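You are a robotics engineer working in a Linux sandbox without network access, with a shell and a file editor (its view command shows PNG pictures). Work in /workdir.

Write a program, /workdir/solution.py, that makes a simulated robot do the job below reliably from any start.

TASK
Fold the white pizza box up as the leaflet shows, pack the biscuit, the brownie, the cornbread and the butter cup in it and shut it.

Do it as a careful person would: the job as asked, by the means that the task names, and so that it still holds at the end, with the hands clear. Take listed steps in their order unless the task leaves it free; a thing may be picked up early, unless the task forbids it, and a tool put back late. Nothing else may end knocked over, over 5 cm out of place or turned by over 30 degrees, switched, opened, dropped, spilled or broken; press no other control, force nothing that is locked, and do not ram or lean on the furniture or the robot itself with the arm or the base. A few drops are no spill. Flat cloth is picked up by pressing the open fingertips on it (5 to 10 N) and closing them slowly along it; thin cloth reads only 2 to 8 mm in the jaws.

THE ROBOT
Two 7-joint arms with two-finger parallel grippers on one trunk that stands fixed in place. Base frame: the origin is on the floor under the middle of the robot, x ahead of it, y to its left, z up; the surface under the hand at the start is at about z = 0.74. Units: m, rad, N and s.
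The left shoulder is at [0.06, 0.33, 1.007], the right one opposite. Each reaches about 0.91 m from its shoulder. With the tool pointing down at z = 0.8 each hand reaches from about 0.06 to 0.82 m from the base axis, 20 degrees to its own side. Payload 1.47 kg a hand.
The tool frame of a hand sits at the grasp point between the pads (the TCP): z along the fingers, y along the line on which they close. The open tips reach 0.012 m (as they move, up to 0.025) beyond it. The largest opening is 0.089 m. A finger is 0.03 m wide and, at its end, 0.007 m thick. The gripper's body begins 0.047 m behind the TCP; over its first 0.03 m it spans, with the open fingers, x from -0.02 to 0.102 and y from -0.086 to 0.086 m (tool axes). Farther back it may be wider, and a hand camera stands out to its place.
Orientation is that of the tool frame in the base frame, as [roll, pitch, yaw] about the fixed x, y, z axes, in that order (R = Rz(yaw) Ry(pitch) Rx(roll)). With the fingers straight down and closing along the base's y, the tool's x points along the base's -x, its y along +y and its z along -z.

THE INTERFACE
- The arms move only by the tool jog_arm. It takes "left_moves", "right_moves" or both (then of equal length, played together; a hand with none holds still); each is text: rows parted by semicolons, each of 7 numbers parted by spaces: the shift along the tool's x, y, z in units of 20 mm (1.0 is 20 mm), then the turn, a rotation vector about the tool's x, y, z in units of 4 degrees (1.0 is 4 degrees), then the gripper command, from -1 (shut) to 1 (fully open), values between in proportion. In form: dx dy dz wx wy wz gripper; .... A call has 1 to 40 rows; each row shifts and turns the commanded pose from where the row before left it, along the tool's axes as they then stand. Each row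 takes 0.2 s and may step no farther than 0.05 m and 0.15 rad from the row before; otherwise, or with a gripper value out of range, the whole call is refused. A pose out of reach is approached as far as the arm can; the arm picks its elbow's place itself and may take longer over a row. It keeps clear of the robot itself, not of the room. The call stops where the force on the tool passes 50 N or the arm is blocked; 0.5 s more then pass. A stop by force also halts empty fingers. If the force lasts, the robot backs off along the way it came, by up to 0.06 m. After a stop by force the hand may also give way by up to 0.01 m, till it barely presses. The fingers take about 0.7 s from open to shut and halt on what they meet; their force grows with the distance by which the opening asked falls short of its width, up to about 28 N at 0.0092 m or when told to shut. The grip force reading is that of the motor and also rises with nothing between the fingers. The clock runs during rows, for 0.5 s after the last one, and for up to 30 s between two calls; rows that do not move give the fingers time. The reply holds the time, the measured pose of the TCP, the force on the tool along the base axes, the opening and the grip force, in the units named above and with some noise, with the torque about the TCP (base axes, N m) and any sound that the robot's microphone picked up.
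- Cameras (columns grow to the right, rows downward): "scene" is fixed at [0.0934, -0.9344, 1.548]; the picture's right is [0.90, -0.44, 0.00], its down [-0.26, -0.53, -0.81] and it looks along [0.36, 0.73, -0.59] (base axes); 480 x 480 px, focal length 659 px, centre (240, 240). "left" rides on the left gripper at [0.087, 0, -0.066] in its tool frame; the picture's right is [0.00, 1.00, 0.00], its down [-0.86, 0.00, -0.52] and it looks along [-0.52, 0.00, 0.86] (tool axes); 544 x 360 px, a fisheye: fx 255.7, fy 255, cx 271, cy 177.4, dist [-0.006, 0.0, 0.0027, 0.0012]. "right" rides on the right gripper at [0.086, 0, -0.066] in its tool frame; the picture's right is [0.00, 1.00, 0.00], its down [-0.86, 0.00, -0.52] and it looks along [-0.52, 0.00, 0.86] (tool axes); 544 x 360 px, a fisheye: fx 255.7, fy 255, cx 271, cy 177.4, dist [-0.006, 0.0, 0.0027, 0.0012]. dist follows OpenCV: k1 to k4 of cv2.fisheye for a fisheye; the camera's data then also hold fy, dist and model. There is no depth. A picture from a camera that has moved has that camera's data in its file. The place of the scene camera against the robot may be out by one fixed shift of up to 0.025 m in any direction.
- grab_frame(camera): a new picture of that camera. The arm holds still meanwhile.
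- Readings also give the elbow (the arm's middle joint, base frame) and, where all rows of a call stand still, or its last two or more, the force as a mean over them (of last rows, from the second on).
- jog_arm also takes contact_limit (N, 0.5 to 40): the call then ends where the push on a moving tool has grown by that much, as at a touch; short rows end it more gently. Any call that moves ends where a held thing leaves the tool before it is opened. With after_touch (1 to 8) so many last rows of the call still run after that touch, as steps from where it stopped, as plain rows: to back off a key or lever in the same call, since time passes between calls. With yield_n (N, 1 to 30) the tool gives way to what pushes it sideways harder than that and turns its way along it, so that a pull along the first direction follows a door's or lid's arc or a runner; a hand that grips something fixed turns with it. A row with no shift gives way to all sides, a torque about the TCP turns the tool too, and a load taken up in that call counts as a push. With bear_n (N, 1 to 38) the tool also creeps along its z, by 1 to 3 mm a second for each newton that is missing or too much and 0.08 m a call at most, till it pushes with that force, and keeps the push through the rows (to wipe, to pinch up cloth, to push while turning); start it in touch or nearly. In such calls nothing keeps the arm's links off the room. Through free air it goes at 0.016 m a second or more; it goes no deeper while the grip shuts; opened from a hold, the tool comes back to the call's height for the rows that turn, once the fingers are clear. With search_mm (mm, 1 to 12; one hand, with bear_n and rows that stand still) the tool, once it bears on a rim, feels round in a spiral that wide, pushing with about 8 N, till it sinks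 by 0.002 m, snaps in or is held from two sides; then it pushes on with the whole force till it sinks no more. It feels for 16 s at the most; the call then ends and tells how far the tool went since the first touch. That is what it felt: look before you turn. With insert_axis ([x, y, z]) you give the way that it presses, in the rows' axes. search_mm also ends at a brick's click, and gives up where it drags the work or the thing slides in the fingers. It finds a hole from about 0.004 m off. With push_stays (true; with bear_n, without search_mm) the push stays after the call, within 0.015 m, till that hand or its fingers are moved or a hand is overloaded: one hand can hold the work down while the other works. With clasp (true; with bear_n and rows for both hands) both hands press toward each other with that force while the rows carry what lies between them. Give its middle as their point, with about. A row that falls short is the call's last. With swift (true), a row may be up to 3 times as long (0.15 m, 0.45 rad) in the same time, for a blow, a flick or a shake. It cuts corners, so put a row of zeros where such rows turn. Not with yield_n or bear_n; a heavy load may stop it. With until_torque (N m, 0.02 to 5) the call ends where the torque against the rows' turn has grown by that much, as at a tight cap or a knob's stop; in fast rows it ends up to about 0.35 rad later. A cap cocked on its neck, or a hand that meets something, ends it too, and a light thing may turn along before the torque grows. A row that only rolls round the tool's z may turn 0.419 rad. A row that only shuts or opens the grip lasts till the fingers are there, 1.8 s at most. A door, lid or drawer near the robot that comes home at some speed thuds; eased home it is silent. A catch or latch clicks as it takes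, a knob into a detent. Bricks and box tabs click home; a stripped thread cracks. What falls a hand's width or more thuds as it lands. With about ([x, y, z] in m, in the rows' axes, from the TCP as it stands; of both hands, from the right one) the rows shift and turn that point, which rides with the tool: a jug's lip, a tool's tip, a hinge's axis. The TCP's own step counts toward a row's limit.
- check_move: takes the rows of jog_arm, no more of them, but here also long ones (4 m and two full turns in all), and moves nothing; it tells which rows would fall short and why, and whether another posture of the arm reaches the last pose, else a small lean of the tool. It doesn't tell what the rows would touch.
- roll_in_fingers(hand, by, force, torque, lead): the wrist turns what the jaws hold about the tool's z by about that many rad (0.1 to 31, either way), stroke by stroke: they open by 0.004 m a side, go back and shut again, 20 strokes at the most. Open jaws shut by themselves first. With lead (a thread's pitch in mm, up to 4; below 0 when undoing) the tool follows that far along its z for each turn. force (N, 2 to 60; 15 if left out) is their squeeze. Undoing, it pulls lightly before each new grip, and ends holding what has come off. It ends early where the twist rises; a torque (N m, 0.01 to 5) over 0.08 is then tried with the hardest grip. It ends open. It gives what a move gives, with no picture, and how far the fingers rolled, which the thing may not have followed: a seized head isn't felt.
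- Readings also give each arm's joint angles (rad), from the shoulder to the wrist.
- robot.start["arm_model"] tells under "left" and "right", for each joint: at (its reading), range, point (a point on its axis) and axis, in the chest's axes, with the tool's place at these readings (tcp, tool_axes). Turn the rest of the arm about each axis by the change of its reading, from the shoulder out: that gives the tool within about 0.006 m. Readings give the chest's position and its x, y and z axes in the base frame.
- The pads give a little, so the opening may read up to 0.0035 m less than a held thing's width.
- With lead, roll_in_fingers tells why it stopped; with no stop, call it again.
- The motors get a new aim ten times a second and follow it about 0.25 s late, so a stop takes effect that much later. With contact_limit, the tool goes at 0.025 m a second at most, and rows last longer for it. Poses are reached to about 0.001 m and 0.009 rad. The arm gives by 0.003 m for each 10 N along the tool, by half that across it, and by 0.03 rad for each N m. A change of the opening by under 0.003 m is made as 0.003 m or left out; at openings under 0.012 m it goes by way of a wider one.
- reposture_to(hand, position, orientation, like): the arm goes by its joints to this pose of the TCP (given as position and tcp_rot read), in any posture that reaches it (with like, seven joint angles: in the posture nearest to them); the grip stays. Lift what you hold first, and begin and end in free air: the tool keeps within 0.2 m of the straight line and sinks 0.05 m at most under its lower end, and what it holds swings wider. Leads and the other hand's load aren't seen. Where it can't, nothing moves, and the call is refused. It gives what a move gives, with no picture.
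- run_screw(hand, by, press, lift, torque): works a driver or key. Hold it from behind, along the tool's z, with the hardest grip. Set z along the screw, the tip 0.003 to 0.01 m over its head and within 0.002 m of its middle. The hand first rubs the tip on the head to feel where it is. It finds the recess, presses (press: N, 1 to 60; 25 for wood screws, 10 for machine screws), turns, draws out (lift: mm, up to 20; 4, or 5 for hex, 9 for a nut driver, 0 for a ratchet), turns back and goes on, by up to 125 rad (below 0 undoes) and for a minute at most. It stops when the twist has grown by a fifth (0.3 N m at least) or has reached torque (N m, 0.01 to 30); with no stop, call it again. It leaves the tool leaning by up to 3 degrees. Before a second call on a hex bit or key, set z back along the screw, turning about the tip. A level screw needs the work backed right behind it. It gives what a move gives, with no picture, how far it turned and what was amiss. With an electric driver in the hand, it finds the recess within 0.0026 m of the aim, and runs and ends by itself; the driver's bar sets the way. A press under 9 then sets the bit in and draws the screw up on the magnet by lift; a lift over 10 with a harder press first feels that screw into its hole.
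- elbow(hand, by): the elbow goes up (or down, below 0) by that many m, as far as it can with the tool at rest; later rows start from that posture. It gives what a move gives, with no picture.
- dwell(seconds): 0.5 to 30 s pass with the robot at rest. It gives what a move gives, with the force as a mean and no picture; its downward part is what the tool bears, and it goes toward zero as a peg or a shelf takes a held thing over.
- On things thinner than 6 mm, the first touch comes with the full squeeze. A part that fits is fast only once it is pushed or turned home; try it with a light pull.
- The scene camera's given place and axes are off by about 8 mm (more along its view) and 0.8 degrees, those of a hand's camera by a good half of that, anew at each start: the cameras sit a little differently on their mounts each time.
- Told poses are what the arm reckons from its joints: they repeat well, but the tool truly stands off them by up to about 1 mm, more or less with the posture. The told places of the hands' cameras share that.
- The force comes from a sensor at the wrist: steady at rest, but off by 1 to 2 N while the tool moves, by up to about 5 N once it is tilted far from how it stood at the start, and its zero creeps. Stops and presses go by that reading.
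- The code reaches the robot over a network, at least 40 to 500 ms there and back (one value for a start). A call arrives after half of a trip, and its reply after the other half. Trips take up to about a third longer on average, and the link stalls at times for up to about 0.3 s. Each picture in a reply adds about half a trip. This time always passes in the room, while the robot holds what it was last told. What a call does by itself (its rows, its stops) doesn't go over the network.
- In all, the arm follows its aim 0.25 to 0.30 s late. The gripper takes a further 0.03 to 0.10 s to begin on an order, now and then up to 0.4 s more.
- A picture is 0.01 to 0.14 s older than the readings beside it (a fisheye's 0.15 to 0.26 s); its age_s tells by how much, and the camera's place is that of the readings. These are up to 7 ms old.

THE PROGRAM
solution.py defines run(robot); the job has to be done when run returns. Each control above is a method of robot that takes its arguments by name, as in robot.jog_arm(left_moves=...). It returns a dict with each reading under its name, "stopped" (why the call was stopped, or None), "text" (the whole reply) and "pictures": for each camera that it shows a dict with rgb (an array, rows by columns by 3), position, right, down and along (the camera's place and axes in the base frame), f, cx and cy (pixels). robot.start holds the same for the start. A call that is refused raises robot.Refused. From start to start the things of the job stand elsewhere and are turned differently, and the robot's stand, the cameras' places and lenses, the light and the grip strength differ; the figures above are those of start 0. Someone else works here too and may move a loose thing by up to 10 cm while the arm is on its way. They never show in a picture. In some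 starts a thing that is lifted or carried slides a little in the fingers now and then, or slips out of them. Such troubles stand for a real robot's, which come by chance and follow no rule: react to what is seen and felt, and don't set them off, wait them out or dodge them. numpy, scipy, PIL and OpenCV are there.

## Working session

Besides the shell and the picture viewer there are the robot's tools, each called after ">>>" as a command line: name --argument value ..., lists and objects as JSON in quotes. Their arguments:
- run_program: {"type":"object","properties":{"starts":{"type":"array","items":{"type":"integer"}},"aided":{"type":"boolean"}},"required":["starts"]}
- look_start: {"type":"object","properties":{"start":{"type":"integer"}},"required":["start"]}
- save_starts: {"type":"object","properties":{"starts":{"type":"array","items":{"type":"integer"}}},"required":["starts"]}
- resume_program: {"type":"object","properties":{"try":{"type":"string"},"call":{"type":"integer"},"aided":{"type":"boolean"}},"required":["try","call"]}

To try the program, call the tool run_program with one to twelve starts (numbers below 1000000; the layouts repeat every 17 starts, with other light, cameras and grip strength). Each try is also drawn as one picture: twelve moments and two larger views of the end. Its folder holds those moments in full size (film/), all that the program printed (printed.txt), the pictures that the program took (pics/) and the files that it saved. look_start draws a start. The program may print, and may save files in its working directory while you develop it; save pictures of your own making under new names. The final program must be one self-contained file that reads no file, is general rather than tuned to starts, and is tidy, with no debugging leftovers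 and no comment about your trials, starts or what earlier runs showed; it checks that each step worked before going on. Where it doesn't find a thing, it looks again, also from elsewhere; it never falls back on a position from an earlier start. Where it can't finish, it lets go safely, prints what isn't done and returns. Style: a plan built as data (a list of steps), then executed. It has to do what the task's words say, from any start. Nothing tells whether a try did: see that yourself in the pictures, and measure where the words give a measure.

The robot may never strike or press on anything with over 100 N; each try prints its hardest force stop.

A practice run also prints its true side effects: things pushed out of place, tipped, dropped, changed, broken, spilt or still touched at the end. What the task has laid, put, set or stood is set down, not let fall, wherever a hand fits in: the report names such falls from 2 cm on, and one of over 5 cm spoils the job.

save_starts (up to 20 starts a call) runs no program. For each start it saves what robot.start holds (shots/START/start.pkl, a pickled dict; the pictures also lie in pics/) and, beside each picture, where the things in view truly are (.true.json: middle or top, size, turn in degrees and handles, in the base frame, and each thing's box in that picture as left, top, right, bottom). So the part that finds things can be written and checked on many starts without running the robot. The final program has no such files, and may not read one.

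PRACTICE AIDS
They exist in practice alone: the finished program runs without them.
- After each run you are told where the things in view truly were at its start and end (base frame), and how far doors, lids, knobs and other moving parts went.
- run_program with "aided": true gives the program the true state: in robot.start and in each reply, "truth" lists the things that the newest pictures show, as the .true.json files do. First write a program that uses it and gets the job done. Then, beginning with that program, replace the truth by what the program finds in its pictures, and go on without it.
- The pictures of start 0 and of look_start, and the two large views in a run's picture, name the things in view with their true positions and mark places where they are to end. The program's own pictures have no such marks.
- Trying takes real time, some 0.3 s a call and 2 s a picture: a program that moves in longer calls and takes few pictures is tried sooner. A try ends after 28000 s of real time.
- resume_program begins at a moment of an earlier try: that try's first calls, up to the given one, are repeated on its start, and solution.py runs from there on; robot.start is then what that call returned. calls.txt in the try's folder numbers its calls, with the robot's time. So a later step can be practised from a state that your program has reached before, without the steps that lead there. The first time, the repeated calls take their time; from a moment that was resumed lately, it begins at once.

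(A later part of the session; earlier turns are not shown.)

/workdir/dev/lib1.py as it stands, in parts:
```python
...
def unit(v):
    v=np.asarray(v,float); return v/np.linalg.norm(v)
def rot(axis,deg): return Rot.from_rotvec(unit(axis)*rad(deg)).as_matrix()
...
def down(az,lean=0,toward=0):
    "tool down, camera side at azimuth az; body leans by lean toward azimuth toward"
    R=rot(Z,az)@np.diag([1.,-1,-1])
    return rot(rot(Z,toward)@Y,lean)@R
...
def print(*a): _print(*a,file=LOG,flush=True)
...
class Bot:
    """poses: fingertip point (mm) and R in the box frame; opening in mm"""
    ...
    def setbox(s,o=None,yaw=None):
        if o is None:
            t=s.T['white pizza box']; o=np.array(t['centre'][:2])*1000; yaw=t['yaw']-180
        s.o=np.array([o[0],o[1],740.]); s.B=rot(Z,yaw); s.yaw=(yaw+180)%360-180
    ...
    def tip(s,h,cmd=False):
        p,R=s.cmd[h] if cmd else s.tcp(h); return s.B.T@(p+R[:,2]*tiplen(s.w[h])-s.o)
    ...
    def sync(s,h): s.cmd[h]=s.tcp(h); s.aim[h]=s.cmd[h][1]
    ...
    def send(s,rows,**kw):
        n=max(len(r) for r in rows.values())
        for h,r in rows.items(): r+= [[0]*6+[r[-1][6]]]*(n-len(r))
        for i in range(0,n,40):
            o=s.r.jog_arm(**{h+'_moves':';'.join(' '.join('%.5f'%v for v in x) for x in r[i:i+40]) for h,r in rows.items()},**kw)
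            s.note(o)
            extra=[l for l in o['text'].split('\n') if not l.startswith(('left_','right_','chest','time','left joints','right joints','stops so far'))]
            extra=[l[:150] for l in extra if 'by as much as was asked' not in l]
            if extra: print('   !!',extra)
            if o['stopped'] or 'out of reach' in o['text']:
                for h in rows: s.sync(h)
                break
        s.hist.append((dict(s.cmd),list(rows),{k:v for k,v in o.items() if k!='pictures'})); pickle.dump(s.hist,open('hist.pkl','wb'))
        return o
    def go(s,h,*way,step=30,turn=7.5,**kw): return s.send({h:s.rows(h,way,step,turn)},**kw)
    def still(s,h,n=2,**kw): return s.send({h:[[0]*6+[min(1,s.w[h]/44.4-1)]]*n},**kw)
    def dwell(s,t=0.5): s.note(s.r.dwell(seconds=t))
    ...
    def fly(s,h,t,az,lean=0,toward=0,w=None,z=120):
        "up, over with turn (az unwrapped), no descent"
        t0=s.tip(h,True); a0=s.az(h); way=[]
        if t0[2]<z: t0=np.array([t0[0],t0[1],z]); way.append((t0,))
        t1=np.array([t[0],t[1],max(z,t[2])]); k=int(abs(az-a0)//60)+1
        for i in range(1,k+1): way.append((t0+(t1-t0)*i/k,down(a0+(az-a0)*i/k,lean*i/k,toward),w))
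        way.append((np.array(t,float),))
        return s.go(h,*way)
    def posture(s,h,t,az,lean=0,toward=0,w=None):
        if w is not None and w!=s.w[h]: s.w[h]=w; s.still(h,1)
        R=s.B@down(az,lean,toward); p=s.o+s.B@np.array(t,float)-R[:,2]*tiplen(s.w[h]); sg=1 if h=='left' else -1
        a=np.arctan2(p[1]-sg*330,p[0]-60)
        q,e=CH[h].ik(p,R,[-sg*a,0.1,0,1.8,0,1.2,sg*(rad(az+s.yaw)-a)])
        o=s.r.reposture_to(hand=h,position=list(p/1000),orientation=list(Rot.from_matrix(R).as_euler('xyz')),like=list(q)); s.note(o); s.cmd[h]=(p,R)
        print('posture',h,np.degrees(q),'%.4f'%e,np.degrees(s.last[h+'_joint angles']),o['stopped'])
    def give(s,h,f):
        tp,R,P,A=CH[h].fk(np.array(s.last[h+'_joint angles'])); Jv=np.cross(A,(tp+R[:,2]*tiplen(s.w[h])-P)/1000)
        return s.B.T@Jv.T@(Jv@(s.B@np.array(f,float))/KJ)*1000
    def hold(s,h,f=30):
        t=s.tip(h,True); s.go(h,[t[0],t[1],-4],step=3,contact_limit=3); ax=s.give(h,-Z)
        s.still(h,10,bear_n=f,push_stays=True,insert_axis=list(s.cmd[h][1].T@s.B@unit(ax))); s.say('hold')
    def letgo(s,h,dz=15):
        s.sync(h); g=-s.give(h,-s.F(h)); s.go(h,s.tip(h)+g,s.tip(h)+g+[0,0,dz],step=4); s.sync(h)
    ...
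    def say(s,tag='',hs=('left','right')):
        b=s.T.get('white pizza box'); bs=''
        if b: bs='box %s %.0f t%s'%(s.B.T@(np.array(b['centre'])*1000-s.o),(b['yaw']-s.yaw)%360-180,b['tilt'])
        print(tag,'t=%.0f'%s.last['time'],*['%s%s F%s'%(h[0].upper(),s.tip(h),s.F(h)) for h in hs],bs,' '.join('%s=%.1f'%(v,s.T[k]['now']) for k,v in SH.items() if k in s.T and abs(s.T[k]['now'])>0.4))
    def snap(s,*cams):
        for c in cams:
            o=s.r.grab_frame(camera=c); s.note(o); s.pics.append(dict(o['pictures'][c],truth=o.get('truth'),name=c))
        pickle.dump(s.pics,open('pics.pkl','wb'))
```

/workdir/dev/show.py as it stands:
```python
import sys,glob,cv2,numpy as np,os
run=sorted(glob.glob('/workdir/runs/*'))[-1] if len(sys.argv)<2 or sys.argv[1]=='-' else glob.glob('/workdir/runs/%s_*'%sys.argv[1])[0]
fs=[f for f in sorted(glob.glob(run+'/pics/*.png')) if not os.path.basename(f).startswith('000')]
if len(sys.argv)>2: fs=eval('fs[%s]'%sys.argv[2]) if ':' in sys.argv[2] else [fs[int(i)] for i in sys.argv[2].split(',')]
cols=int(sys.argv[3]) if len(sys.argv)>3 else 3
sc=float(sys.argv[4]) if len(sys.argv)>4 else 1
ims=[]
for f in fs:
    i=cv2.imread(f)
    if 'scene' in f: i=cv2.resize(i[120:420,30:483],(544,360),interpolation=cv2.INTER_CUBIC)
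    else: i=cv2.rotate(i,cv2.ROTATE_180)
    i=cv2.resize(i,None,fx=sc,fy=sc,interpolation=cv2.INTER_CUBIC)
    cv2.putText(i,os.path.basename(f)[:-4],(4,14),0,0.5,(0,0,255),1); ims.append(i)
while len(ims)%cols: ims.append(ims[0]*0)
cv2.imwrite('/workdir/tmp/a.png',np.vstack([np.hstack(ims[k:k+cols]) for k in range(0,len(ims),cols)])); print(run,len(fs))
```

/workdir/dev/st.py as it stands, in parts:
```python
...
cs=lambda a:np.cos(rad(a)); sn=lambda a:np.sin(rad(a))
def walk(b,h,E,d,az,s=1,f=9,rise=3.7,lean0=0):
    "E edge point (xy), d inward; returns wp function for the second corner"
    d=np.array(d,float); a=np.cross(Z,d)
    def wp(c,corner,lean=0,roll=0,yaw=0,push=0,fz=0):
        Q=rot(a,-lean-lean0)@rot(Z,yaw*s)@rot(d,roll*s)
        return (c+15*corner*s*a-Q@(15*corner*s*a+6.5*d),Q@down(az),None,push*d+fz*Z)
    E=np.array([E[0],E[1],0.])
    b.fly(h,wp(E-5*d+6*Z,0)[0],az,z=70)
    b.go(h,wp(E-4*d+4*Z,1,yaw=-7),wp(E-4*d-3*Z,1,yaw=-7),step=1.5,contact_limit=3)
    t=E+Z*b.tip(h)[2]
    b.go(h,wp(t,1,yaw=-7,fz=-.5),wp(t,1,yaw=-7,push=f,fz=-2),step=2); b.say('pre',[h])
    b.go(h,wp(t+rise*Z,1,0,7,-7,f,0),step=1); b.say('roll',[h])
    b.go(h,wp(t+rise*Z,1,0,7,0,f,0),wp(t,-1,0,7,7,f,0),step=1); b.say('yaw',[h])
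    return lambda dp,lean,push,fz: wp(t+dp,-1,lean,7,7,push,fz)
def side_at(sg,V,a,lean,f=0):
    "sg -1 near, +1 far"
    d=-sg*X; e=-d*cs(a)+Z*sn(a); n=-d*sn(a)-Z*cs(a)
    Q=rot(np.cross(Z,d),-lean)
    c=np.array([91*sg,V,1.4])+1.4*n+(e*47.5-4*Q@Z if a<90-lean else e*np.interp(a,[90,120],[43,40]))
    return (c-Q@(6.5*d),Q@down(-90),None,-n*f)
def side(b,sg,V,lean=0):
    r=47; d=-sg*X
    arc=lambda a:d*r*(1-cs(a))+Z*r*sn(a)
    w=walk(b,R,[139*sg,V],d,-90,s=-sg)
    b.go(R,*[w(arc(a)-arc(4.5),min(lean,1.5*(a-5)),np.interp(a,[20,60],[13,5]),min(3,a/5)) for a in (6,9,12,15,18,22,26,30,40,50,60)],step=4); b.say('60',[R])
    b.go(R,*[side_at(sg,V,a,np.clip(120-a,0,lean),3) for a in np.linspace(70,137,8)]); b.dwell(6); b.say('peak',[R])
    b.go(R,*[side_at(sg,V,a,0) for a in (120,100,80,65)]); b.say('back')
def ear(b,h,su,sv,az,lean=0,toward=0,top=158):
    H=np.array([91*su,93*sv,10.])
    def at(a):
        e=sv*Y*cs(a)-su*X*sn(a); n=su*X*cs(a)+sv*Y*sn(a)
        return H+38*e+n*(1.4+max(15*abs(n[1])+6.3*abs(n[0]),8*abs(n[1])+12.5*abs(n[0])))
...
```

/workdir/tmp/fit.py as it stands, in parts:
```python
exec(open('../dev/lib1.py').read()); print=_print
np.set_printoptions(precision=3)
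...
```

>>> run_program --starts '[0]' --aided true

```text
start 0: the program ran to its end; ended at 135 s after 56 calls; force stops 4, the hardest at 89 N; side effects: none; picture: runs/019_start0/film.png
truly, at the start (base frame, m): white pizza box middle [0.528, -0.017, 0.741], turned 177.0 degrees; biscuit middle [0.417, 0.245, 0.752], turned -11.0 degrees; white pizza box inside top [0.528, -0.019, 0.743], turned 177.0 degrees; brownie middle [0.585, 0.233, 0.751], turned 6.0 degrees; cornbread middle [0.771, 0.185, 0.752], turned 85.0 degrees; butter cup middle [0.681, 0.189, 0.75], turned 15.0 degrees; white pizza box right back ear middle [0.407, -0.132, 0.741], turned to 0.0 degrees (shut 90.0, open 0.0); white pizza box back wall middle [0.522, -0.138, 0.741], turned to -0.0 degrees (shut 90.0, open 0.0); white pizza box right side middle [0.413, -0.012, 0.741], turned to 0.0 degrees (shut 90.0, open 0.0); white pizza box right lid wing middle [0.411, -0.252, 0.741], turned to 0.0 degrees (shut 90.0, open 0.0); white pizza box lid middle [0.517, -0.253, 0.741], turned to 0.0 degrees (shut 90.0, open 0.0); white pizza box left back ear middle [0.638, -0.143, 0.741], turned to 0.0 degrees (shut 90.0, open 0.0); white pizza box left side middle [0.644, -0.023, 0.741], turned to 0.0 degrees (shut 90.0, open 0.0); white pizza box right front ear middle [0.419, 0.11, 0.741], turned to -0.0 degrees (shut 90.0, open 0.0); white pizza box left lid wing middle [0.622, -0.262, 0.741], turned to 0.0 degrees (shut 90.0, open 0.0); white pizza box front wall middle [0.534, 0.103, 0.741], turned to -0.0 degrees (shut 90.0, open 0.0)
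truly, at the end (base frame, m): white pizza box middle [0.581, -0.062, 0.742], turned 177.0 degrees; biscuit middle [0.417, 0.245, 0.752], turned -11.0 degrees; white pizza box inside top [0.581, -0.064, 0.743], turned 177.0 degrees; brownie middle [0.585, 0.233, 0.751], turned 6.0 degrees; cornbread middle [0.771, 0.185, 0.752], turned 85.0 degrees; butter cup middle [0.681, 0.189, 0.75], turned 15.0 degrees; white pizza box right side middle [0.485, -0.057, 0.765], turned to 77.9 degrees (shut 90.0, open 0.0); white pizza box right back ear middle [0.506, -0.155, 0.771], turned to 82.6 degrees (shut 90.0, open 0.0); white pizza box right front ear middle [0.494, 0.065, 0.766], turned to 6.9 degrees (shut 90.0, open 0.0); white pizza box back wall middle [0.575, -0.182, 0.742], turned to 0.2 degrees (shut 90.0, open 0.0); white pizza box inner wall middle [0.59, 0.113, 0.743], turned to 0.8 degrees (shut 90.0, open 0.0); white pizza box front wall middle [0.587, 0.059, 0.742], turned to 0.8 degrees (shut 90.0, open 0.0); white pizza box wall top middle [0.588, 0.086, 0.742], turned to -0.8 degrees (shut 90.0, open 0.0); white pizza box left side middle [0.697, -0.067, 0.742], turned to 0.0 degrees (shut 90.0, open 0.0); white pizza box left back ear middle [0.691, -0.188, 0.742], turned to 0.0 degrees (shut 90.0, open 0.0); white pizza box lid middle [0.57, -0.298, 0.742], turned to -0.3 degrees (shut 90.0, open 0.0)
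truly, parts that move: white pizza box right back ear turns from 90 (shut) to 0 (open) degrees: 0 at the start, 0 to 146.4 on the way, 82.6 at the end; white pizza box back wall turns from 90 (shut) to 0 (open) degrees: -0 at the start, -1.9 to 0.2 on the way, 0.2 at the end; white pizza box right side turns from 90 (shut) to 0 (open) degrees: 0 at the start, 0 to 133.2 on the way, 77.9 at the end; white pizza box right lid wing turns from 90 (shut) to 0 (open) degrees: 0 at the start, 0 to 0 on the way, 0 at the end; white pizza box lid turns from 90 (shut) to 0 (open) degrees: 0 at the start, -0.9 to 0.1 on the way, -0.3 at the end; white pizza box left back ear turns from 90 (shut) to 0 (open) degrees: 0 at the start, 0 to 0 on the way, 0 at the end; white pizza box left side turns from 90 (shut) to 0 (open) degrees: 0 at the start, 0 to 3.6 on the way, 0 at the end; white pizza box right front ear turns from 90 (shut) to 0 (open) degrees: -0 at the start, -0.1 to 11.9 on the way, 6.9 at the end
```

```bash
cd /workdir; cat $(ls -d runs/*|tail -1)/log.txt | cut -c1-170; python3 dev/show.py - 0:3 3 0.9
```

```text
posture right [ 15.7  -8.2   0.  126.4   0.   61.8 108.4] 0.0000 [ 11.7  -8.2   3.7 126.3   0.9  61.9 107.6] None
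posture left [ 14.6   3.5   0.  128.1  34.4  44.   77.8] 0.0000 [ 24.3   3.6  -9.9 128.1  35.4  44.2  76.7] None
hold t=21 L[-1.8 21.4  9. ] F[ 8.5 -5.5 28.9] R[ -50.2 -200.3  200.4] F[ 0.  -0.4  0. ] box [-2.   0.4  1. ] -0 t0 
pre t=28 R[-148.2  -43.9    0.4] F[-7.5  1.3 -0.6] box [-2.   0.4  1. ] -0 t0 
roll t=30 R[-147.8  -43.6    1.8] F[-8.5  0.9 -1. ] box [-2.1  1.4  1. ] -0 t0 rs=4.2
yaw t=32 R[-148.1  -45.3    2.2] F[-9.2  1.4 -0.9] box [-2.1  1.4  1. ] -0 t0 rs=4.3
60 t=35 R[-122.2  -46.6   35.6] F[-3.  -0.8 -4.1] box [0.9 2.5 1. ] 2 t0 rs=56.9
peak t=45 R[-68.5 -44.   30.9] F[-2.2  0.8  3. ] box [0.9 2.5 1. ] 2 t0 rs=133.2
back t=46 L[-1.7 23.5  8.9] F[ 7.8 -3.2 31. ] R[-119.   -45.3   39.9] F[ 0.3 -0.3 -0.2] box [0.9 2.5 1. ] 2 t0 rs=77.7
pre t=54 R[147.6 -44.3   0.3] F[ 6.8 -2.2  4.3] box [-0.1  2.5  1. ] 2 t0 rs=77.7
roll t=56 R[146.8 -43.8   1.8] F[ 7.3 -0.6  1.2] box [-0.1  2.5  1. ] 2 t0 rs=77.7 ls=3.6
yaw t=58 R[146.5 -44.5   2. ] F[ 5.8 -0.5  2.3] box [-2.2  3.4  1. ] 2 t0 rs=77.7 ls=2.8
60 t=62 R[122.7 -43.8  38.7] F[ 0.3 -0.7  0. ] box [-4.2  3.3  1. ] 1 t0 rs=77.6
peak t=72 R[ 67.8 -44.7  27.7] F[ 0.1 -0.3 -0.5] box [-4.2  3.3  1. ] 1 t0 rs=77.6
back t=73 L[-5.8 24.4  8.8] F[ 0.8 -0.6 35.3] R[119.9 -44.8  39.7] F[ 0.2 -0.2  0. ] box [-4.2  3.3  1. ] 1 t0 rs=77.6
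ear30 t=77 R[  86.6 -134.4    9.9] F[ 0.3 -0.3 -0.1] box [-4.2  3.3  1. ] 1 t0 rs=77.6
ear90 t=79 R[  54.4 -109.9   10.4] F[ 0.4 -0.2  0. ] box [-4.2  3.3  1. ] 1 t0 rs=77.6
ear158 t=80 R[ 63.7 -63.9  10.1] F[-0.   0.1 -0.6] box [-4.2  3.3  1. ] 1 t0 rs=77.6
ear t=85 R[  67.9 -128.    69.9] F[ 0.2 -0.3 -0.2] box [-4.2  3.3  1. ] 1 t0 rs=77.6
ear30 t=90 R[ -85.1 -133.5   11.5] F[-0.  -1.2  0.2] box [-4.2  3.3  1. ] 1 t0 rs=89.1 rbe=35.2
ear90 t=92 R[ -52.3 -108.2   11.1] F[ 0.3 -0.7  0.1] box [-4.2  3.3  1. ] 1 t0 rs=85.3 rbe=88.6
ear158 t=94 R[-60.5 -63.5  10.8] F[ 0.4 -0.3  0. ] box [-4.2  3.3  1. ] 1 t0 rs=76.0 rbe=146.4
ear t=100 R[ -65.9 -126.4   70.1] F[ 0.7  0.3 -0.4] box [-4.2  3.3  1. ] 1 t0 rs=74.6 rbe=82.8
hold t=106 L[-6.  24.3  8.8] F[ 1.2 -0.5 35.1] R[ -0.7 -50.7   7.7] F[10.1  7.  28.5] box [-4.2  3.3  1. ] 1 t0 rs=74.6 rbe=82.8
 t=109 L[-1.5 21.4 18.9] F[ 0.2 -0.2 -0.7] R[ -1.1 -51.    7.7] F[ 8.4  6.1 29.8] box [-4.2  3.3  1. ] 1 t0 rs=74.6 rbe=82.8
ear30 t=114 L[ 86.4 133.4  10.5] F[0.1 0.  0.1] box [-5.1  2.3  1. ] 1 t0 rs=74.6 rbe=82.8
ear90 t=115 L[ 53.  109.5  10.2] F[0.1 0.2 0.1] box [-5.1  2.3  1. ] 1 t0 rs=74.6 rbe=82.8
ear158 t=117 L[62.  63.6 10.2] F[-0.   0.3  0. ] box [-5.1  2.3  1. ] 1 t0 rs=74.6 rbe=82.8
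ear t=122 L[ 67.2 126.6  70.3] F[-0.1  0.1 -0.3] box [-6.1  2.2  1. ] 1 t0 rs=74.6 rbe=82.8
   !! ['stopped in row 9 (left hand): the force on the tool passed its limit at 89 N (the readings are from after the stop); the commanded pose is now the mea']
   !! ['stopped in row 4 (left hand): the force on the tool passed its limit at 59 N (the readings are from after the stop); the commanded pose is now the mea']
ear30 t=126 L[-96.4 129.3  39.3] F[-0.4  0.1  3.6] box [ 0.  -0.5  2. ] -0 t0 rs=89.9 rfe=7.9 rbe=82.8 fw=0.9 bw=-0.5
   !! ['stopped in row 4 (left hand): the force on the tool passed its limit at 61 N (the readings are from after the stop); the commanded pose is now the mea']
ear90 t=127 L[-72.1 125.5  38. ] F[ 0.3 -0.6  3. ] box [18.3 -6.6  3. ] -1 t1 rs=92.1 rfe=11.9 rbe=82.7 fw=1.1 bw=-1.4
   !! ['stopped in row 6 (left hand): the force on the tool passed its limit at 52 N (the readings are from after the stop); the commanded pose is now the mea']
ear158 t=129 L[-41.6  99.4  37.3] F[-0.1 -1.4  3.3] box [ 50.6 -33.2   4. ] -0 t2 rs=92.2 rfe=10.4 rbe=82.7 fw=1.5 bw=-1.8 lid=-0.9
ear t=134 L[-67.1 127.9  70.1] F[ 0.3 -0.4 -0.2] box [ 55. -42.   2.] -0 t0 rs=77.9 rfe=6.9 rbe=82.6 fw=0.8 wt=-0.8 iw=0.8
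/workdir/runs/019_start0 3
```

View /workdir/tmp/a.png

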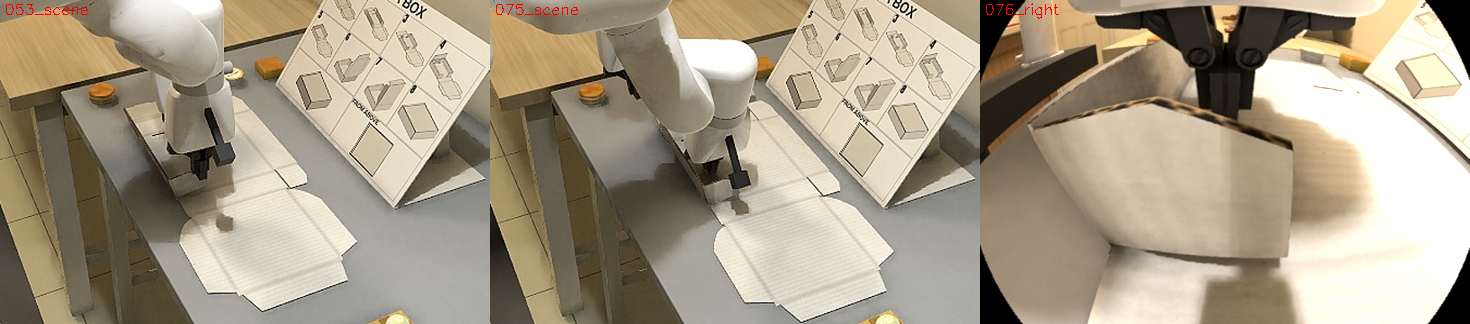

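```bash
cd /workdir; python3 - <<'E'
s=open('dev/lib1.py').read()
s=s.replace("""ax=s.give(h,-Z)
        s.still(h,10,bear_n=f,push_stays=True,insert_axis=list(s.cmd[h][1].T@s.B@unit(ax))); s.say('hold')""","""ax=s.give(h,-Z)*[.65,.65,1]
        s.ax=s.axis(h,ax); s.still(h,10,bear_n=f,push_stays=True,insert_axis=s.ax); s.say('hold %s'%(ax/ax[2]*10),[h])
    def axis(s,h,ax): return list(s.cmd[h][1].T@s.B@unit(ax))
    def track(s):
        s.snap('scene'); t=s.T['white pizza box']; o=np.array(t['centre'][:2])*1000; yaw=t['yaw']-180
        if 'lid' in s.T and abs(s.T['back wall']['now'] if 'back wall' in s.T else 0)<60 and abs(s.T['lid']['now'])<20:
            d=o-np.array(s.T['lid']['centre'][:2])*1000; yaw=np.degrees(np.arctan2(-d[0],d[1]))
        s.setbox(o,yaw)""")
s=s.replace("""        way.append((np.array(t,float),))
        return s.go(h,*way)""","""        if t[2]<z-10: way.append((np.array([t[0],t[1],max(t[2],min(z,62))]),))
        s.go(h,*way)
        if t[2]<z:
            o=s.go(h,np.array(t,float),step=5,contact_limit=4)
            if o['stopped']: raise RuntimeError('touched on the way down')""")
s=s.replace("""                for h in rows: s.sync(h)
                break""","""                for h in rows: s.sync(h)
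                if 'contact_limit' not in kw: s.say(); raise RuntimeError('stopped')
                break""")
open('dev/lib1.py','w').write(s)
s=open('dev/st.py').read()
a=s.index('def walk'); e=s.index('def side_at')
s=s[:a]+'''def walk(b,h,E,d,az,path,s=1,f=9,f2=13,roll=9):
    "E edge point (xy), d inward; path: (dp,lean,fz) for the second corner"
    d=np.array(d,float); a=np.cross(Z,d); rise=30*sn(roll)
    def wp(c,corner,lean=0,roll=0,yaw=0,push=0,fz=0):
        Q=rot(a,-lean)@rot(Z,yaw*s)@rot(d,roll*s)
        return (c+15*corner*s*a-Q@(15*corner*s*a+6.5*d),Q@down(az),None,push*d+fz*Z)
    E=np.array([E[0],E[1],0.])
    b.fly(h,wp(E-6*d+6*Z,0)[0],az,z=70); b.go(h,wp(E-5*d+4*Z,1,yaw=-7))
    o=b.go(h,wp(E-5*d-5*Z,1,yaw=-7),step=1.5,contact_limit=2.5); b.say('touch',[h])
    t=E+Z*max(b.tip(h)[2],-0.7)
    if not o['stopped']: t[2]=0.3; b.go(h,wp(t-5*d+Z,1,yaw=-7))
    b.go(h,wp(t,1,yaw=-7,fz=-.5),wp(t,1,yaw=-7,push=f,fz=-2),step=2); b.say('pre',[h])
    t+=d*((b.tip(h)-wp(t,1,yaw=-7)[0])@d)
    b.go(h,wp(t,1,yaw=-7,push=f,fz=-2),wp(t+rise*Z,1,0,roll,-7,f,.5),wp(t+rise*Z,1,0,roll,0,f,.5),wp(t,-1,0,roll,7,f,.5),step=1.2,bear_n=f,insert_axis=b.axis(h,d)); b.say('yaw',[h])
    b.go(h,*[wp(t+dp,-1,lean,roll,7,f,fz) for dp,lean,fz in path],step=3,bear_n=f2,insert_axis=b.axis(h,d)); b.say('lifted',[h]); print(b.last['text'][-400:])
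'''+s[e:]
a=s.index('def side('); e=s.index('def ear')
s=s[:a]+'''def side(b,sg,V,lean=0):
    r=47; d=-sg*X
    arc=lambda a:d*r*(1-cs(a))+Z*r*sn(a)
    walk(b,R,[139*sg,V],d,-90,[(arc(a)-arc(5),min(lean,1.5*(a-5)),min(2,a/5)) for a in (7,10,13,16,20,25,30,35)],s=-sg)
def over(b,sg,V,lean=0):
    b.go(R,*[side_at(sg,V,a,np.clip(120-a,0,lean),3) for a in np.linspace(40,139,12)]); b.dwell(6); b.say('peak',[R])
    b.go(R,*[side_at(sg,V,a,0) for a in (120,100,80,65)]); b.say('back')
def drag(b,du):
    b.fly(L,[-40,30,14],90,20,120); b.hold(L,10)
    b.go(L,b.tip(L,True)-du*X,step=5,bear_n=10,insert_axis=b.ax); b.say('dragged',[L]); b.letgo(L); b.say('free',[L])
'''+s[e:]
open('dev/st.py','w').write(s)
E
cat > dev/e7.py <<'E'
def run(robot):
    b=Bot(robot); b.track()
    b.posture(R,[-50,-200,200],-90,w=0); b.posture(L,[-20,150,140],90,25,120,w=0)
    far=np.linalg.norm((b.o+b.B@[146,-15,0])[:2]-[60,-330]); print('far',far)
    b.track(); b.fly(L,[30,5,14],90,25,120); b.hold(L,30); b.track()
    side(b,-1,-5,15); b.still(R,3); b.say('still',[R]); print(b.tip(R,True))
    b.sync(R); b.go(R,b.tip(R)-30*X); b.say('off',[R]); b.sync(R); b.letgo(L); b.say('free',[L])
    if far>690: drag(b,far-685); b.track()
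    b.fly(L,[-40,0,14],90,25,110); b.hold(L,30); b.track()
    side(b,1,-15); b.dwell(); b.say()
E
cat dev/lib1.py dev/st.py dev/e7.py > solution.py
```

```text
(no output)
```

>>> run_program --starts '[1,4,12]' --aided true

```text
start 1: the program ran to its end; ended at 80 s after 34 calls; force stops 0; side effects: pie box is still touched; picture: runs/020_start1/film.png
truly, at the start (base frame, m): white pizza box middle [0.519, -0.238, 0.741], turned -167.0 degrees; biscuit middle [0.406, 0.048, 0.752], turned 104.0 degrees; white pizza box inside top [0.519, -0.24, 0.743], turned -167.0 degrees; brownie middle [0.486, 0.056, 0.751], turned -100.0 degrees; cornbread middle [0.65, 0.106, 0.752], turned 122.0 degrees; butter cup middle [0.727, -0.006, 0.75], turned -13.0 degrees; white pizza box right side middle [0.406, -0.263, 0.741], turned to 0.0 degrees (shut 90.0, open 0.0); white pizza box right front ear middle [0.379, -0.144, 0.741], turned to -0.0 degrees (shut 90.0, open 0.0); white pizza box front wall middle [0.492, -0.12, 0.741], turned to -0.0 degrees (shut 90.0, open 0.0); white pizza box wall top middle [0.486, -0.094, 0.741], turned to -0.0 degrees (shut 90.0, open 0.0); white pizza box inner wall middle [0.481, -0.067, 0.741], turned to 0.0 degrees (shut 90.0, open 0.0); white pizza box right back ear middle [0.432, -0.381, 0.741], turned to 0.0 degrees (shut 90.0, open 0.0); white pizza box back wall middle [0.545, -0.356, 0.741], turned to -0.0 degrees (shut 90.0, open 0.0); white pizza box left side middle [0.631, -0.213, 0.741], turned to 0.0 degrees (shut 90.0, open 0.0); white pizza box left front ear middle [0.605, -0.094, 0.741], turned to -0.0 degrees (shut 90.0, open 0.0); sausage slice middle [0.566, 0.395, 0.745],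 turned 60.0 degrees
truly, at the end (base frame, m): white pizza box middle [0.532, -0.239, 0.741], turned -167.0 degrees; biscuit middle [0.406, 0.048, 0.752], turned 104.0 degrees; white pizza box inside top [0.533, -0.241, 0.743], turned -167.0 degrees; brownie middle [0.486, 0.056, 0.751], turned -100.0 degrees; cornbread middle [0.65, 0.106, 0.752], turned 122.0 degrees; butter cup middle [0.727, -0.006, 0.75], turned -13.0 degrees; white pizza box right side middle [0.419, -0.264, 0.742], turned to 0.1 degrees (shut 90.0, open 0.0); white pizza box left side middle [0.645, -0.214, 0.741], turned to -0.0 degrees (shut 90.0, open 0.0); white pizza box front wall middle [0.506, -0.121, 0.742], turned to 0.0 degrees (shut 90.0, open 0.0); white pizza box left back ear middle [0.671, -0.331, 0.742], turned to 0.1 degrees (shut 90.0, open 0.0); white pizza box back wall middle [0.559, -0.357, 0.742], turned to 0.0 degrees (shut 90.0, open 0.0); white pizza box right front ear middle [0.393, -0.145, 0.742], turned to 0.0 degrees (shut 90.0, open 0.0); white pizza box wall top middle [0.5, -0.095, 0.742], turned to -0.0 degrees (shut 90.0, open 0.0); white pizza box right back ear middle [0.446, -0.382, 0.742], turned to 0.1 degrees (shut 90.0, open 0.0); white pizza box left front ear middle [0.618, -0.095, 0.742], turned to 0.0 degrees (shut 90.0, open 0.0); white pizza box inner wall middle [0.494, -0.068, 0.742], turned to -0.0 degrees (shut 90.0, open 0.0)
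truly, parts that move: white pizza box right side turns from 90 (shut) to 0 (open) degrees: 0 at the start, 0 to 0.3 on the way, 0.1 at the end; white pizza box right front ear turns from 90 (shut) to 0 (open) degrees: -0 at the start, -0 to -0 on the way, 0 at the end; white pizza box front wall turns from 90 (shut) to 0 (open) degrees: -0 at the start, -0 to -0 on the way, 0 at the end; white pizza box wall top turns from 90 (shut) to 0 (open) degrees: -0 at the start, -0 to -0 on the way, -0 at the end; white pizza box inner wall turns from 90 (shut) to 0 (open) degrees: 0 at the start, 0 to 0 on the way, -0 at the end; white pizza box right back ear turns from 90 (shut) to 0 (open) degrees: 0 at the start, 0 to 0.1 on the way, 0.1 at the end; white pizza box back wall turns from 90 (shut) to 0 (open) degrees: -0 at the start, -0 to 0.1 on the way, 0 at the end; white pizza box left side turns from 90 (shut) to 0 (open) degrees: 0 at the start, 0 to 0.1 on the way, -0 at the end

start 4: the program crashed; ended at 30 s after 10 calls; force stops 0; side effects: pie box is still touched; picture: runs/020_start4/film.png
truly, at the start (base frame, m): white pizza box middle [0.641, -0.22, 0.741], turned -174.0 degrees; biscuit middle [0.491, 0.078, 0.752], turned -39.0 degrees; white pizza box inside top [0.641, -0.222, 0.743], turned -174.0 degrees; brownie middle [0.598, 0.11, 0.751], turned -68.0 degrees; cornbread middle [0.761, 0.054, 0.752], turned -98.0 degrees; butter cup middle [0.882, 0.089, 0.75], turned -74.0 degrees; white pizza box right side middle [0.526, -0.232, 0.741], turned to 0.0 degrees (shut 90.0, open 0.0); white pizza box right front ear middle [0.514, -0.11, 0.741], turned to -0.0 degrees (shut 90.0, open 0.0); white pizza box right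 back ear middle [0.538, -0.351, 0.741], turned to 0.0 degrees (shut 90.0, open 0.0); white pizza box front wall middle [0.629, -0.1, 0.741], turned to -0.0 degrees (shut 90.0, open 0.0); white pizza box wall top middle [0.627, -0.073, 0.741], turned to -0.0 degrees (shut 90.0, open 0.0); white pizza box inner wall middle [0.624, -0.046, 0.741], turned to 0.0 degrees (shut 90.0, open 0.0); white pizza box back wall middle [0.653, -0.341, 0.741], turned to -0.0 degrees (shut 90.0, open 0.0); white pizza box right lid wing middle [0.559, -0.469, 0.741], turned to 0.0 degrees (shut 90.0, open 0.0); white pizza box left side middle [0.756, -0.209, 0.741], turned to 0.0 degrees (shut 90.0, open 0.0); white pizza box left front ear middle [0.744, -0.087, 0.741], turned to -0.0 degrees (shut 90.0, open 0.0)
truly, at the end (base frame, m): white pizza box middle [0.641, -0.221, 0.741], turned -174.0 degrees; biscuit middle [0.491, 0.078, 0.752], turned -39.0 degrees; white pizza box inside top [0.642, -0.222, 0.743], turned -174.0 degrees; brownie middle [0.598, 0.11, 0.751], turned -68.0 degrees; cornbread middle [0.761, 0.054, 0.752], turned -98.0 degrees; butter cup middle [0.882, 0.089, 0.75], turned -74.0 degrees; white pizza box left side middle [0.757, -0.21, 0.742], turned to 0.0 degrees (shut 90.0, open 0.0); white pizza box front wall middle [0.63, -0.101, 0.741], turned to 0.0 degrees (shut 90.0, open 0.0); white pizza box wall top middle [0.627, -0.073, 0.742], turned to -0.0 degrees (shut 90.0, open 0.0); white pizza box back wall middle [0.653, -0.341, 0.741], turned to -0.0 degrees (shut 90.0, open 0.0); white pizza box left front ear middle [0.745, -0.088, 0.742], turned to 0.0 degrees (shut 90.0, open 0.0); white pizza box right side middle [0.526, -0.232, 0.741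], turned to 0.0 degrees (shut 90.0, open 0.0); white pizza box inner wall middle [0.625, -0.046, 0.742], turned to -0.0 degrees (shut 90.0, open 0.0); white pizza box left back ear middle [0.768, -0.329, 0.742], turned to 0.0 degrees (shut 90.0, open 0.0); white pizza box right front ear middle [0.515, -0.11, 0.741], turned to 0.0 degrees (shut 90.0, open 0.0); white pizza box right back ear middle [0.538, -0.352, 0.742], turned to 0.0 degrees (shut 90.0, open 0.0)
truly, parts that move: white pizza box right side turns from 90 (shut) to 0 (open) degrees: 0 at the start, 0 to 0 on the way, 0 at the end; white pizza box right front ear turns from 90 (shut) to 0 (open) degrees: -0 at the start, -0 to -0 on the way, 0 at the end; white pizza box right back ear turns from 90 (shut) to 0 (open) degrees: 0 at the start, 0 to 0 on the way, 0 at the end; white pizza box front wall turns from 90 (shut) to 0 (open) degrees: -0 at the start, -0 to -0 on the way, 0 at the end; white pizza box wall top turns from 90 (shut) to 0 (open) degrees: -0 at the start, -0 to -0 on the way, -0 at the end; white pizza box inner wall turns from 90 (shut) to 0 (open) degrees: 0 at the start, 0 to 0 on the way, -0 at the end; white pizza box back wall turns from 90 (shut) to 0 (open) degrees: -0 at the start, -0 to -0 on the way, -0 at the end; white pizza box right lid wing turns from 90 (shut) to 0 (open) degrees: 0 at the start, 0 to 0 on the way, 0 at the end
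Traceback (most recent call last):
  File "solution.py", line 219, in run
    b.track(); b.fly(L,[30,5,14],90,25,120); b.hold(L,30); b.track()
                                             ~~~~~~^^^^^^
  File "solution.py", line 130, in hold
    s.ax=s.axis(h,ax); s.still(h,10,bear_n=f,push_stays=True,insert_axis=s.ax); s.say('hold %s'%(ax/ax[2]*10),[h])
                       ~~~~~~~^^^^^^^^^^^^^^^^^^^^^^^^^^^^^^^^^^^^^^^^^^^^^^^^
  File "solution.py", line 97, in still
    def still(s,h,n=2,**kw): return s.send({h:[[0]*6+[min(1,s.w[h]/44.4-1)]]*n},**kw)
                                    ~~~~~~^^^^^^^^^^^^^^^^^^^^^^^^^^^^^^^^^^^^^^^^^^^
  File "solution.py", line 92, in send
    if 'contact_limit' not in kw: s.say(); raise RuntimeError('stopped')
                                           ^^^^^^^^^^^^^^^^^^^^^^^^^^^^^
RuntimeError: stopped

start 12: the program crashed; ended at 56 s after 23 calls; force stops 0; side effects: none; picture: runs/020_start12/film.png
truly, at the start (base frame, m): white pizza box middle [0.442, -0.111, 0.741], turned 172.0 degrees; biscuit middle [0.334, 0.171, 0.752], turned 3.0 degrees; white pizza box inside top [0.442, -0.113, 0.743], turned 172.0 degrees; brownie middle [0.406, 0.145, 0.751], turned -83.0 degrees; cornbread middle [0.542, 0.133, 0.752], turned -110.0 degrees; butter cup middle [0.642, 0.151, 0.75], turned 132.0 degrees; white pizza box back wall middle [0.427, -0.231, 0.741], turned to -0.0 degrees (shut 90.0, open 0.0); white pizza box left side middle [0.557, -0.126, 0.741], turned to 0.0 degrees (shut 90.0, open 0.0); white pizza box right side middle [0.328, -0.096, 0.741], turned to 0.0 degrees (shut 90.0, open 0.0); white pizza box left back ear middle [0.541, -0.246, 0.741], turned to 0.0 degrees (shut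 90.0, open 0.0); white pizza box front wall middle [0.458, 0.008, 0.741], turned to -0.0 degrees (shut 90.0, open 0.0); white pizza box right back ear middle [0.312, -0.215, 0.741], turned to 0.0 degrees (shut 90.0, open 0.0); white pizza box wall top middle [0.462, 0.036, 0.741], turned to -0.0 degrees (shut 90.0, open 0.0); white pizza box left front ear middle [0.573, -0.005, 0.741], turned to -0.0 degrees (shut 90.0, open 0.0); white pizza box right front ear middle [0.344, 0.025, 0.741], turned to -0.0 degrees (shut 90.0, open 0.0); white pizza box inner wall middle [0.465, 0.062, 0.741], turned to 0.0 degrees (shut 90.0, open 0.0)
truly, at the end (base frame, m): white pizza box middle [0.447, -0.114, 0.742], turned 172.0 degrees; biscuit middle [0.334, 0.171, 0.752], turned 3.0 degrees; white pizza box inside top [0.447, -0.116, 0.743], turned 172.0 degrees; brownie middle [0.406, 0.145, 0.751], turned -83.0 degrees; cornbread middle [0.542, 0.133, 0.752], turned -110.0 degrees; butter cup middle [0.642, 0.151, 0.75], turned 132.0 degrees; white pizza box right side middle [0.332, -0.099, 0.742], turned to 0.0 degrees (shut 90.0, open 0.0); white pizza box right back ear middle [0.316, -0.218, 0.742], turned to 0.0 degrees (shut 90.0, open 0.0); white pizza box front wall middle [0.463, 0.006, 0.742], turned to 0.0 degrees (shut 90.0, open 0.0); white pizza box right front ear middle [0.349, 0.023, 0.742], turned to 0.0 degrees (shut 90.0, open 0.0); white pizza box back wall middle [0.431, -0.234, 0.741], turned to -0.0 degrees (shut 90.0, open 0.0); white pizza box wall top middle [0.467, 0.033, 0.742], turned to -0.0 degrees (shut 90.0, open 0.0); white pizza box left side middle [0.561, -0.13, 0.742], turned to 0.0 degrees (shut 90.0, open 0.0); white pizza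 box inner wall middle [0.47, 0.059, 0.742], turned to -0.0 degrees (shut 90.0, open 0.0); white pizza box left front ear middle [0.578, -0.008, 0.742], turned to 0.0 degrees (shut 90.0, open 0.0); white pizza box left back ear middle [0.545, -0.249, 0.742], turned to 0.0 degrees (shut 90.0, open 0.0)
truly, parts that move: white pizza box back wall turns from 90 (shut) to 0 (open) degrees: -0 at the start, -0 to -0 on the way, -0 at the end; white pizza box left side turns from 90 (shut) to 0 (open) degrees: 0 at the start, 0 to 0 on the way, 0 at the end; white pizza box right side turns from 90 (shut) to 0 (open) degrees: 0 at the start, 0 to 0 on the way, 0 at the end; white pizza box left back ear turns from 90 (shut) to 0 (open) degrees: 0 at the start, 0 to 0 on the way, 0 at the end; white pizza box front wall turns from 90 (shut) to 0 (open) degrees: -0 at the start, -0 to -0 on the way, 0 at the end; white pizza box right back ear turns from 90 (shut) to 0 (open) degrees: 0 at the start, 0 to 0 on the way, 0 at the end; white pizza box wall top turns from 90 (shut) to 0 (open) degrees: -0 at the start, -0 to -0 on the way, -0 at the end; white pizza box left front ear turns from 90 (shut) to 0 (open) degrees: -0 at the start, -0 to -0 on the way, 0 at the end
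Traceback (most recent call last):
  File "solution.py", line 223, in run
    b.fly(L,[-40,0,14],90,25,110); b.hold(L,30); b.track()
    ~~~~~^^^^^^^^^^^^^^^^^^^^^^^^
  File "solution.py", line 117, in fly
    if o['stopped']: raise RuntimeError('touched on the way down')
                     ^^^^^^^^^^^^^^^^^^^^^^^^^^^^^^^^^^^^^^^^^^^^^
RuntimeError: touched on the way down
```

```bash
cd /workdir; for r in $(ls -d runs/*|tail -3); do echo $r; cat $r/log.txt | cut -c1-170| grep -v '^posture\|^right_\|^chest\|^left_'; done
```

```text
runs/020_start1
far 614.5976495288905
hold [ 1.7 -3.2 10. ] t=26 L[30.   5.2  9.6] F[-1.6  2.8 32.4] box [0. 0. 1.] 1 t0 
touch t=36 R[-153.1   -4.3    0.4] F[ 0.2 -0.   0.3] box [-0.2 -1.   1. ] 0 t0 
pre t=38 R[-146.    -4.1    0.5] F[-7.   0.4 -0.2] box [-0.2 -1.   1. ] 0 t0 
yaw t=41 R[-144.7   -5.2    2.9] F[-8.7  1.8  1.9] box [ 1.  -0.2  1. ] 0 t0 
lifted t=44 R[-74.8  -7.8  40.8] F[0.5 0.4 0.7] box [ 1.9 -0.4  1. ] 0 t0 
st_force: [0.4, 0.5, 0.7]
right joints allow a turn about the tool's z of: [2.269, -2.094]
still t=45 R[-75.1  -7.7  39.9] F[0.4 0.2 0.7] box [ 1.9 -0.4  1. ] 0 t0 
[-131.2   -7.3   27. ]
off t=47 R[-104.7   -7.8   39.8] F[0.4 0.3 0.8] box [ 1.9 -0.4  1. ] 0 t0 
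free t=50 L[36.4 -1.9 23.4] F[-0.1  0.2 -0.4] box [ 4.7 -6.2  2. ] 0 t0 
hold [ 1.6 -3.5 10. ] t=60 L[-40.6   0.1   9.8] F[-0.1  0.7 31.8] box [ 5.7 -6.4  1. ] 0 t0 
touch t=70 R[150.6 -12.8   3. ] F[0.1 0.2 0.2] box [7.7 2.3 1. ] 0 t0 
pre t=72 R[146. -15.   3.] F[3.1 0.2 6.2] box [6.7 2.5 1. ] 0 t0 
yaw t=76 R[129.5 -16.3   5.2] F[2.9 0.2 5.8] box [6.7 2.5 1. ] 0 t0 
lifted t=79 R[ 67.2 -16.1  25.3] F[0.4 0.  0.5] box [6.7 2.5 1. ] 0 t0 
st_force: [0.4, 0.1, 0.5]
right joints allow a turn about the tool's z of: [2.094, -5.236]
 t=80 L[-38.2   9.8  10.2] F[ 5.7  3.1 31.6] R[ 67.4 -16.   24.9] F[ 0.5 -0.   0.6] box [6.7 2.5 1. ] 0 t0 
runs/020_start12
far 555.7730067670442
hold [ 4.1 -2.5 10. ] t=26 L[30.   5.2  8.2] F[ 0.6 -0.6 32.3] box [1.  0.1 1. ] -0 t0 
touch t=36 R[-154.    -3.7   -0.2] F[-0.3  0.5  0. ] box [0. 0. 1.] 0 t0 
pre t=38 R[-143.1   -1.8    2.3] F[-2.1  0.5  3.6] box [0. 0. 1.] 0 t0 
yaw t=42 R[-119.4   -2.9    4.9] F[-1.5  0.3  2.9] box [0. 0. 1.] 0 t0 
lifted t=45 R[-47.8  -3.7  39.8] F[ 0.1  0.4 -0.2] box [0. 0. 1.] 0 t0 
ist_force: [0.2, 0.4, -0.2]
right joints allow a turn about the tool's z of: [0.698, -2.094]
still t=47 R[-48.   -3.6  40. ] F[ 0.1  0.3 -0.2] box [0. 0. 1.] 0 t0 
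[-129.    -4.4   26.1]
off t=48 R[-78.2  -4.   40.5] F[0.1 0.1 0.2] box [0. 0. 1.] 0 t0 
free t=51 L[34.5  2.7 19.7] F[ 0.1  0.3 -0.1] box [ 4.4 -2.4  2. ] 0 t0 
runs/020_start4
far 736.0856551334329
   !! ['stopped in row 10 (left hand): the arm was blocked; the commanded pose is now the measured one']
 t=30 L[30.8  4.5  9.6] F[-0.7  0.9  3.6] R[ -48.8 -200.6  199.9] F[0.  0.1 0.3] box [-0.1 -1.   1. ] 0 t0 
```

```bash
cd /workdir; for r in runs/00[2-9]* runs/01[0-4]*; do echo $r $(cat $r/log.txt $r/printed.txt 2>/dev/null | wc -l); done; ls runs/010_start0; cat dev/e2.py; cat runs/012_start0/log.txt runs/012_start0/printed.txt | cut -c1-100 | head -50
```

```text
runs/002_start0 63
runs/003_start0 12
runs/004_start0 24
runs/005_start0 24
runs/006_start0 26
runs/007_start0 24
runs/008_start0 55
runs/009_start0 22
runs/010_start0 40
runs/011_start0 15
runs/012_start0 18
runs/013_start0 10
runs/014_start0 24
calls.txt
film
film.png
log.txt
pics
pics.pkl
printed.txt
solution.py
def run(robot):
    b=Bot(robot)
    pics=[]
    def snap(c):
        o=robot.grab_frame(camera=c); o['pose']=b.pose('right'); o['w']=b.last['right_gripper_width']; pics.append(o); return o
    def grip(g):
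        b.g['right']=g; b.last.update(robot.jog_arm(right_moves='0 0 0 0 0 0 %f;0 0 0 0 0 0 %f'%(g,g))); print(g,b.last['right_gripper_width'],b.last['right_position'])
    # left camera looks along -y
    z=unit([0,-0.857,-0.515]); 
    b.move('left',[0.5,0.16,0.95],frame(z,x=[0,0,1]) if 0 else frame(unit([0,-1,-0.15]),x=[0,0,-1]))
    b.move('right',[0.5,-0.02,0.84],frame([0,0,-1],y=[0,1,0]))
    grip(1); snap('left'); grip(-1); snap('left')
    b.move('right',[0.5,-0.02,0.84],frame([0,0,-1],x=[0,-1,0]))
    grip(-1); snap('left'); grip(0); snap('left'); grip(1); snap('left')
    grip(-1); b.move('right',[0.5,0.10,0.87]); grip(-1); snap('left'); grip(-0.7); snap('left')
    pickle.dump(pics,open('pics.pkl','wb'))
posture right [ 15.7  -8.2   0.  126.4   0.   61.8  18.4] 0.0000 [ 17.6  -8.2  -1.9 126.3   0.   62.
posture left [ 11.5   4.    0.  112.7   0.   63.3  98.8] 0.0001 [ 19.8   4.1  -8.5 112.7   0.6  63.2
hold t=20 L[ 0.6 59.8  7.8] F[ 5.5 -3.9 38.5] R[ -50.6 -200.   200.9] F[ 0.1 -0.3  0.1] box [-0.   0
pre t=28 R[-154.6  -30.1    0.2] F[-6.3  0.3  0.6] box [-0.   0.5  1. ] -0 t0 
3 t=29 R[-154.4  -30.1    1.7] F[-6.3 -0.8 -1.2] box [-0.   0.5  1. ] -0 t0 rs=1.8
 t=31 R[-154.4  -30.1    1.7] F[-6.3 -0.9 -1.3] box [-0.   0.5  1. ] -0 t0 rs=1.8
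 t=33 R[-154.4  -30.1    1.7] F[-6.2 -0.9 -1.4] box [-0.   0.5  1. ] -0 t0 rs=1.8
 t=34 R[-154.3  -30.1    1.7] F[-6.1 -1.  -1.2] box [-0.   0.5  1. ] -0 t0 rs=1.8
4.5 t=36 R[-154.   -30.     2.9] F[-6.3 -0.8 -1.9] box [-0.   0.5  1. ] -0 t0 rs=3.1
6 t=37 R[-154.   -29.9    3.9] F[-6.1 -0.7 -2. ] box [-0.   0.5  1. ] -0 t0 rs=4.4
7.5 t=38 R[-153.9  -30.1    5.5] F[-5.8 -0.6 -2.5] box [-0.   0.5  1. ] -0 t0 rs=6.2
9 t=39 R[-153.8  -30.1    5.9] F[-6.1 -0.4 -2.4] box [-0.   0.5  1. ] -0 t0 rs=6.4
10.5 t=40 R[-149.2  -29.6   10.6] F[ 0.   0.  -0.1] box [-0.   0.5  1. ] -0 t0 rs=0.5
off t=41 R[-158.4  -30.1   10.9] F[ 0.  -0.6  0.5] box [-0.   0.5  1. ] -0 t0 rs=0.5
pre t=46 R[-154.2  -30.2    0.1] F[-6.2 -0.1  0.4] box [-0.   0.5  1. ] -0 t0 
fast t=48 R[-141.2  -30.    31.4] F[ 0.   0.  -0.1] box [-0.   0.5  1. ] -0 t0 
pre t=54 R[-154.1  -30.8    0.3] F[-6.3  0.   0.2] box [-0.   0.5  1. ] -0 t0 
fast t=55 R[-141.3  -30.6   31. ] F[-0.1 -0.1  0. ] box [-0.   0.5  1. ] -0 t0 
```

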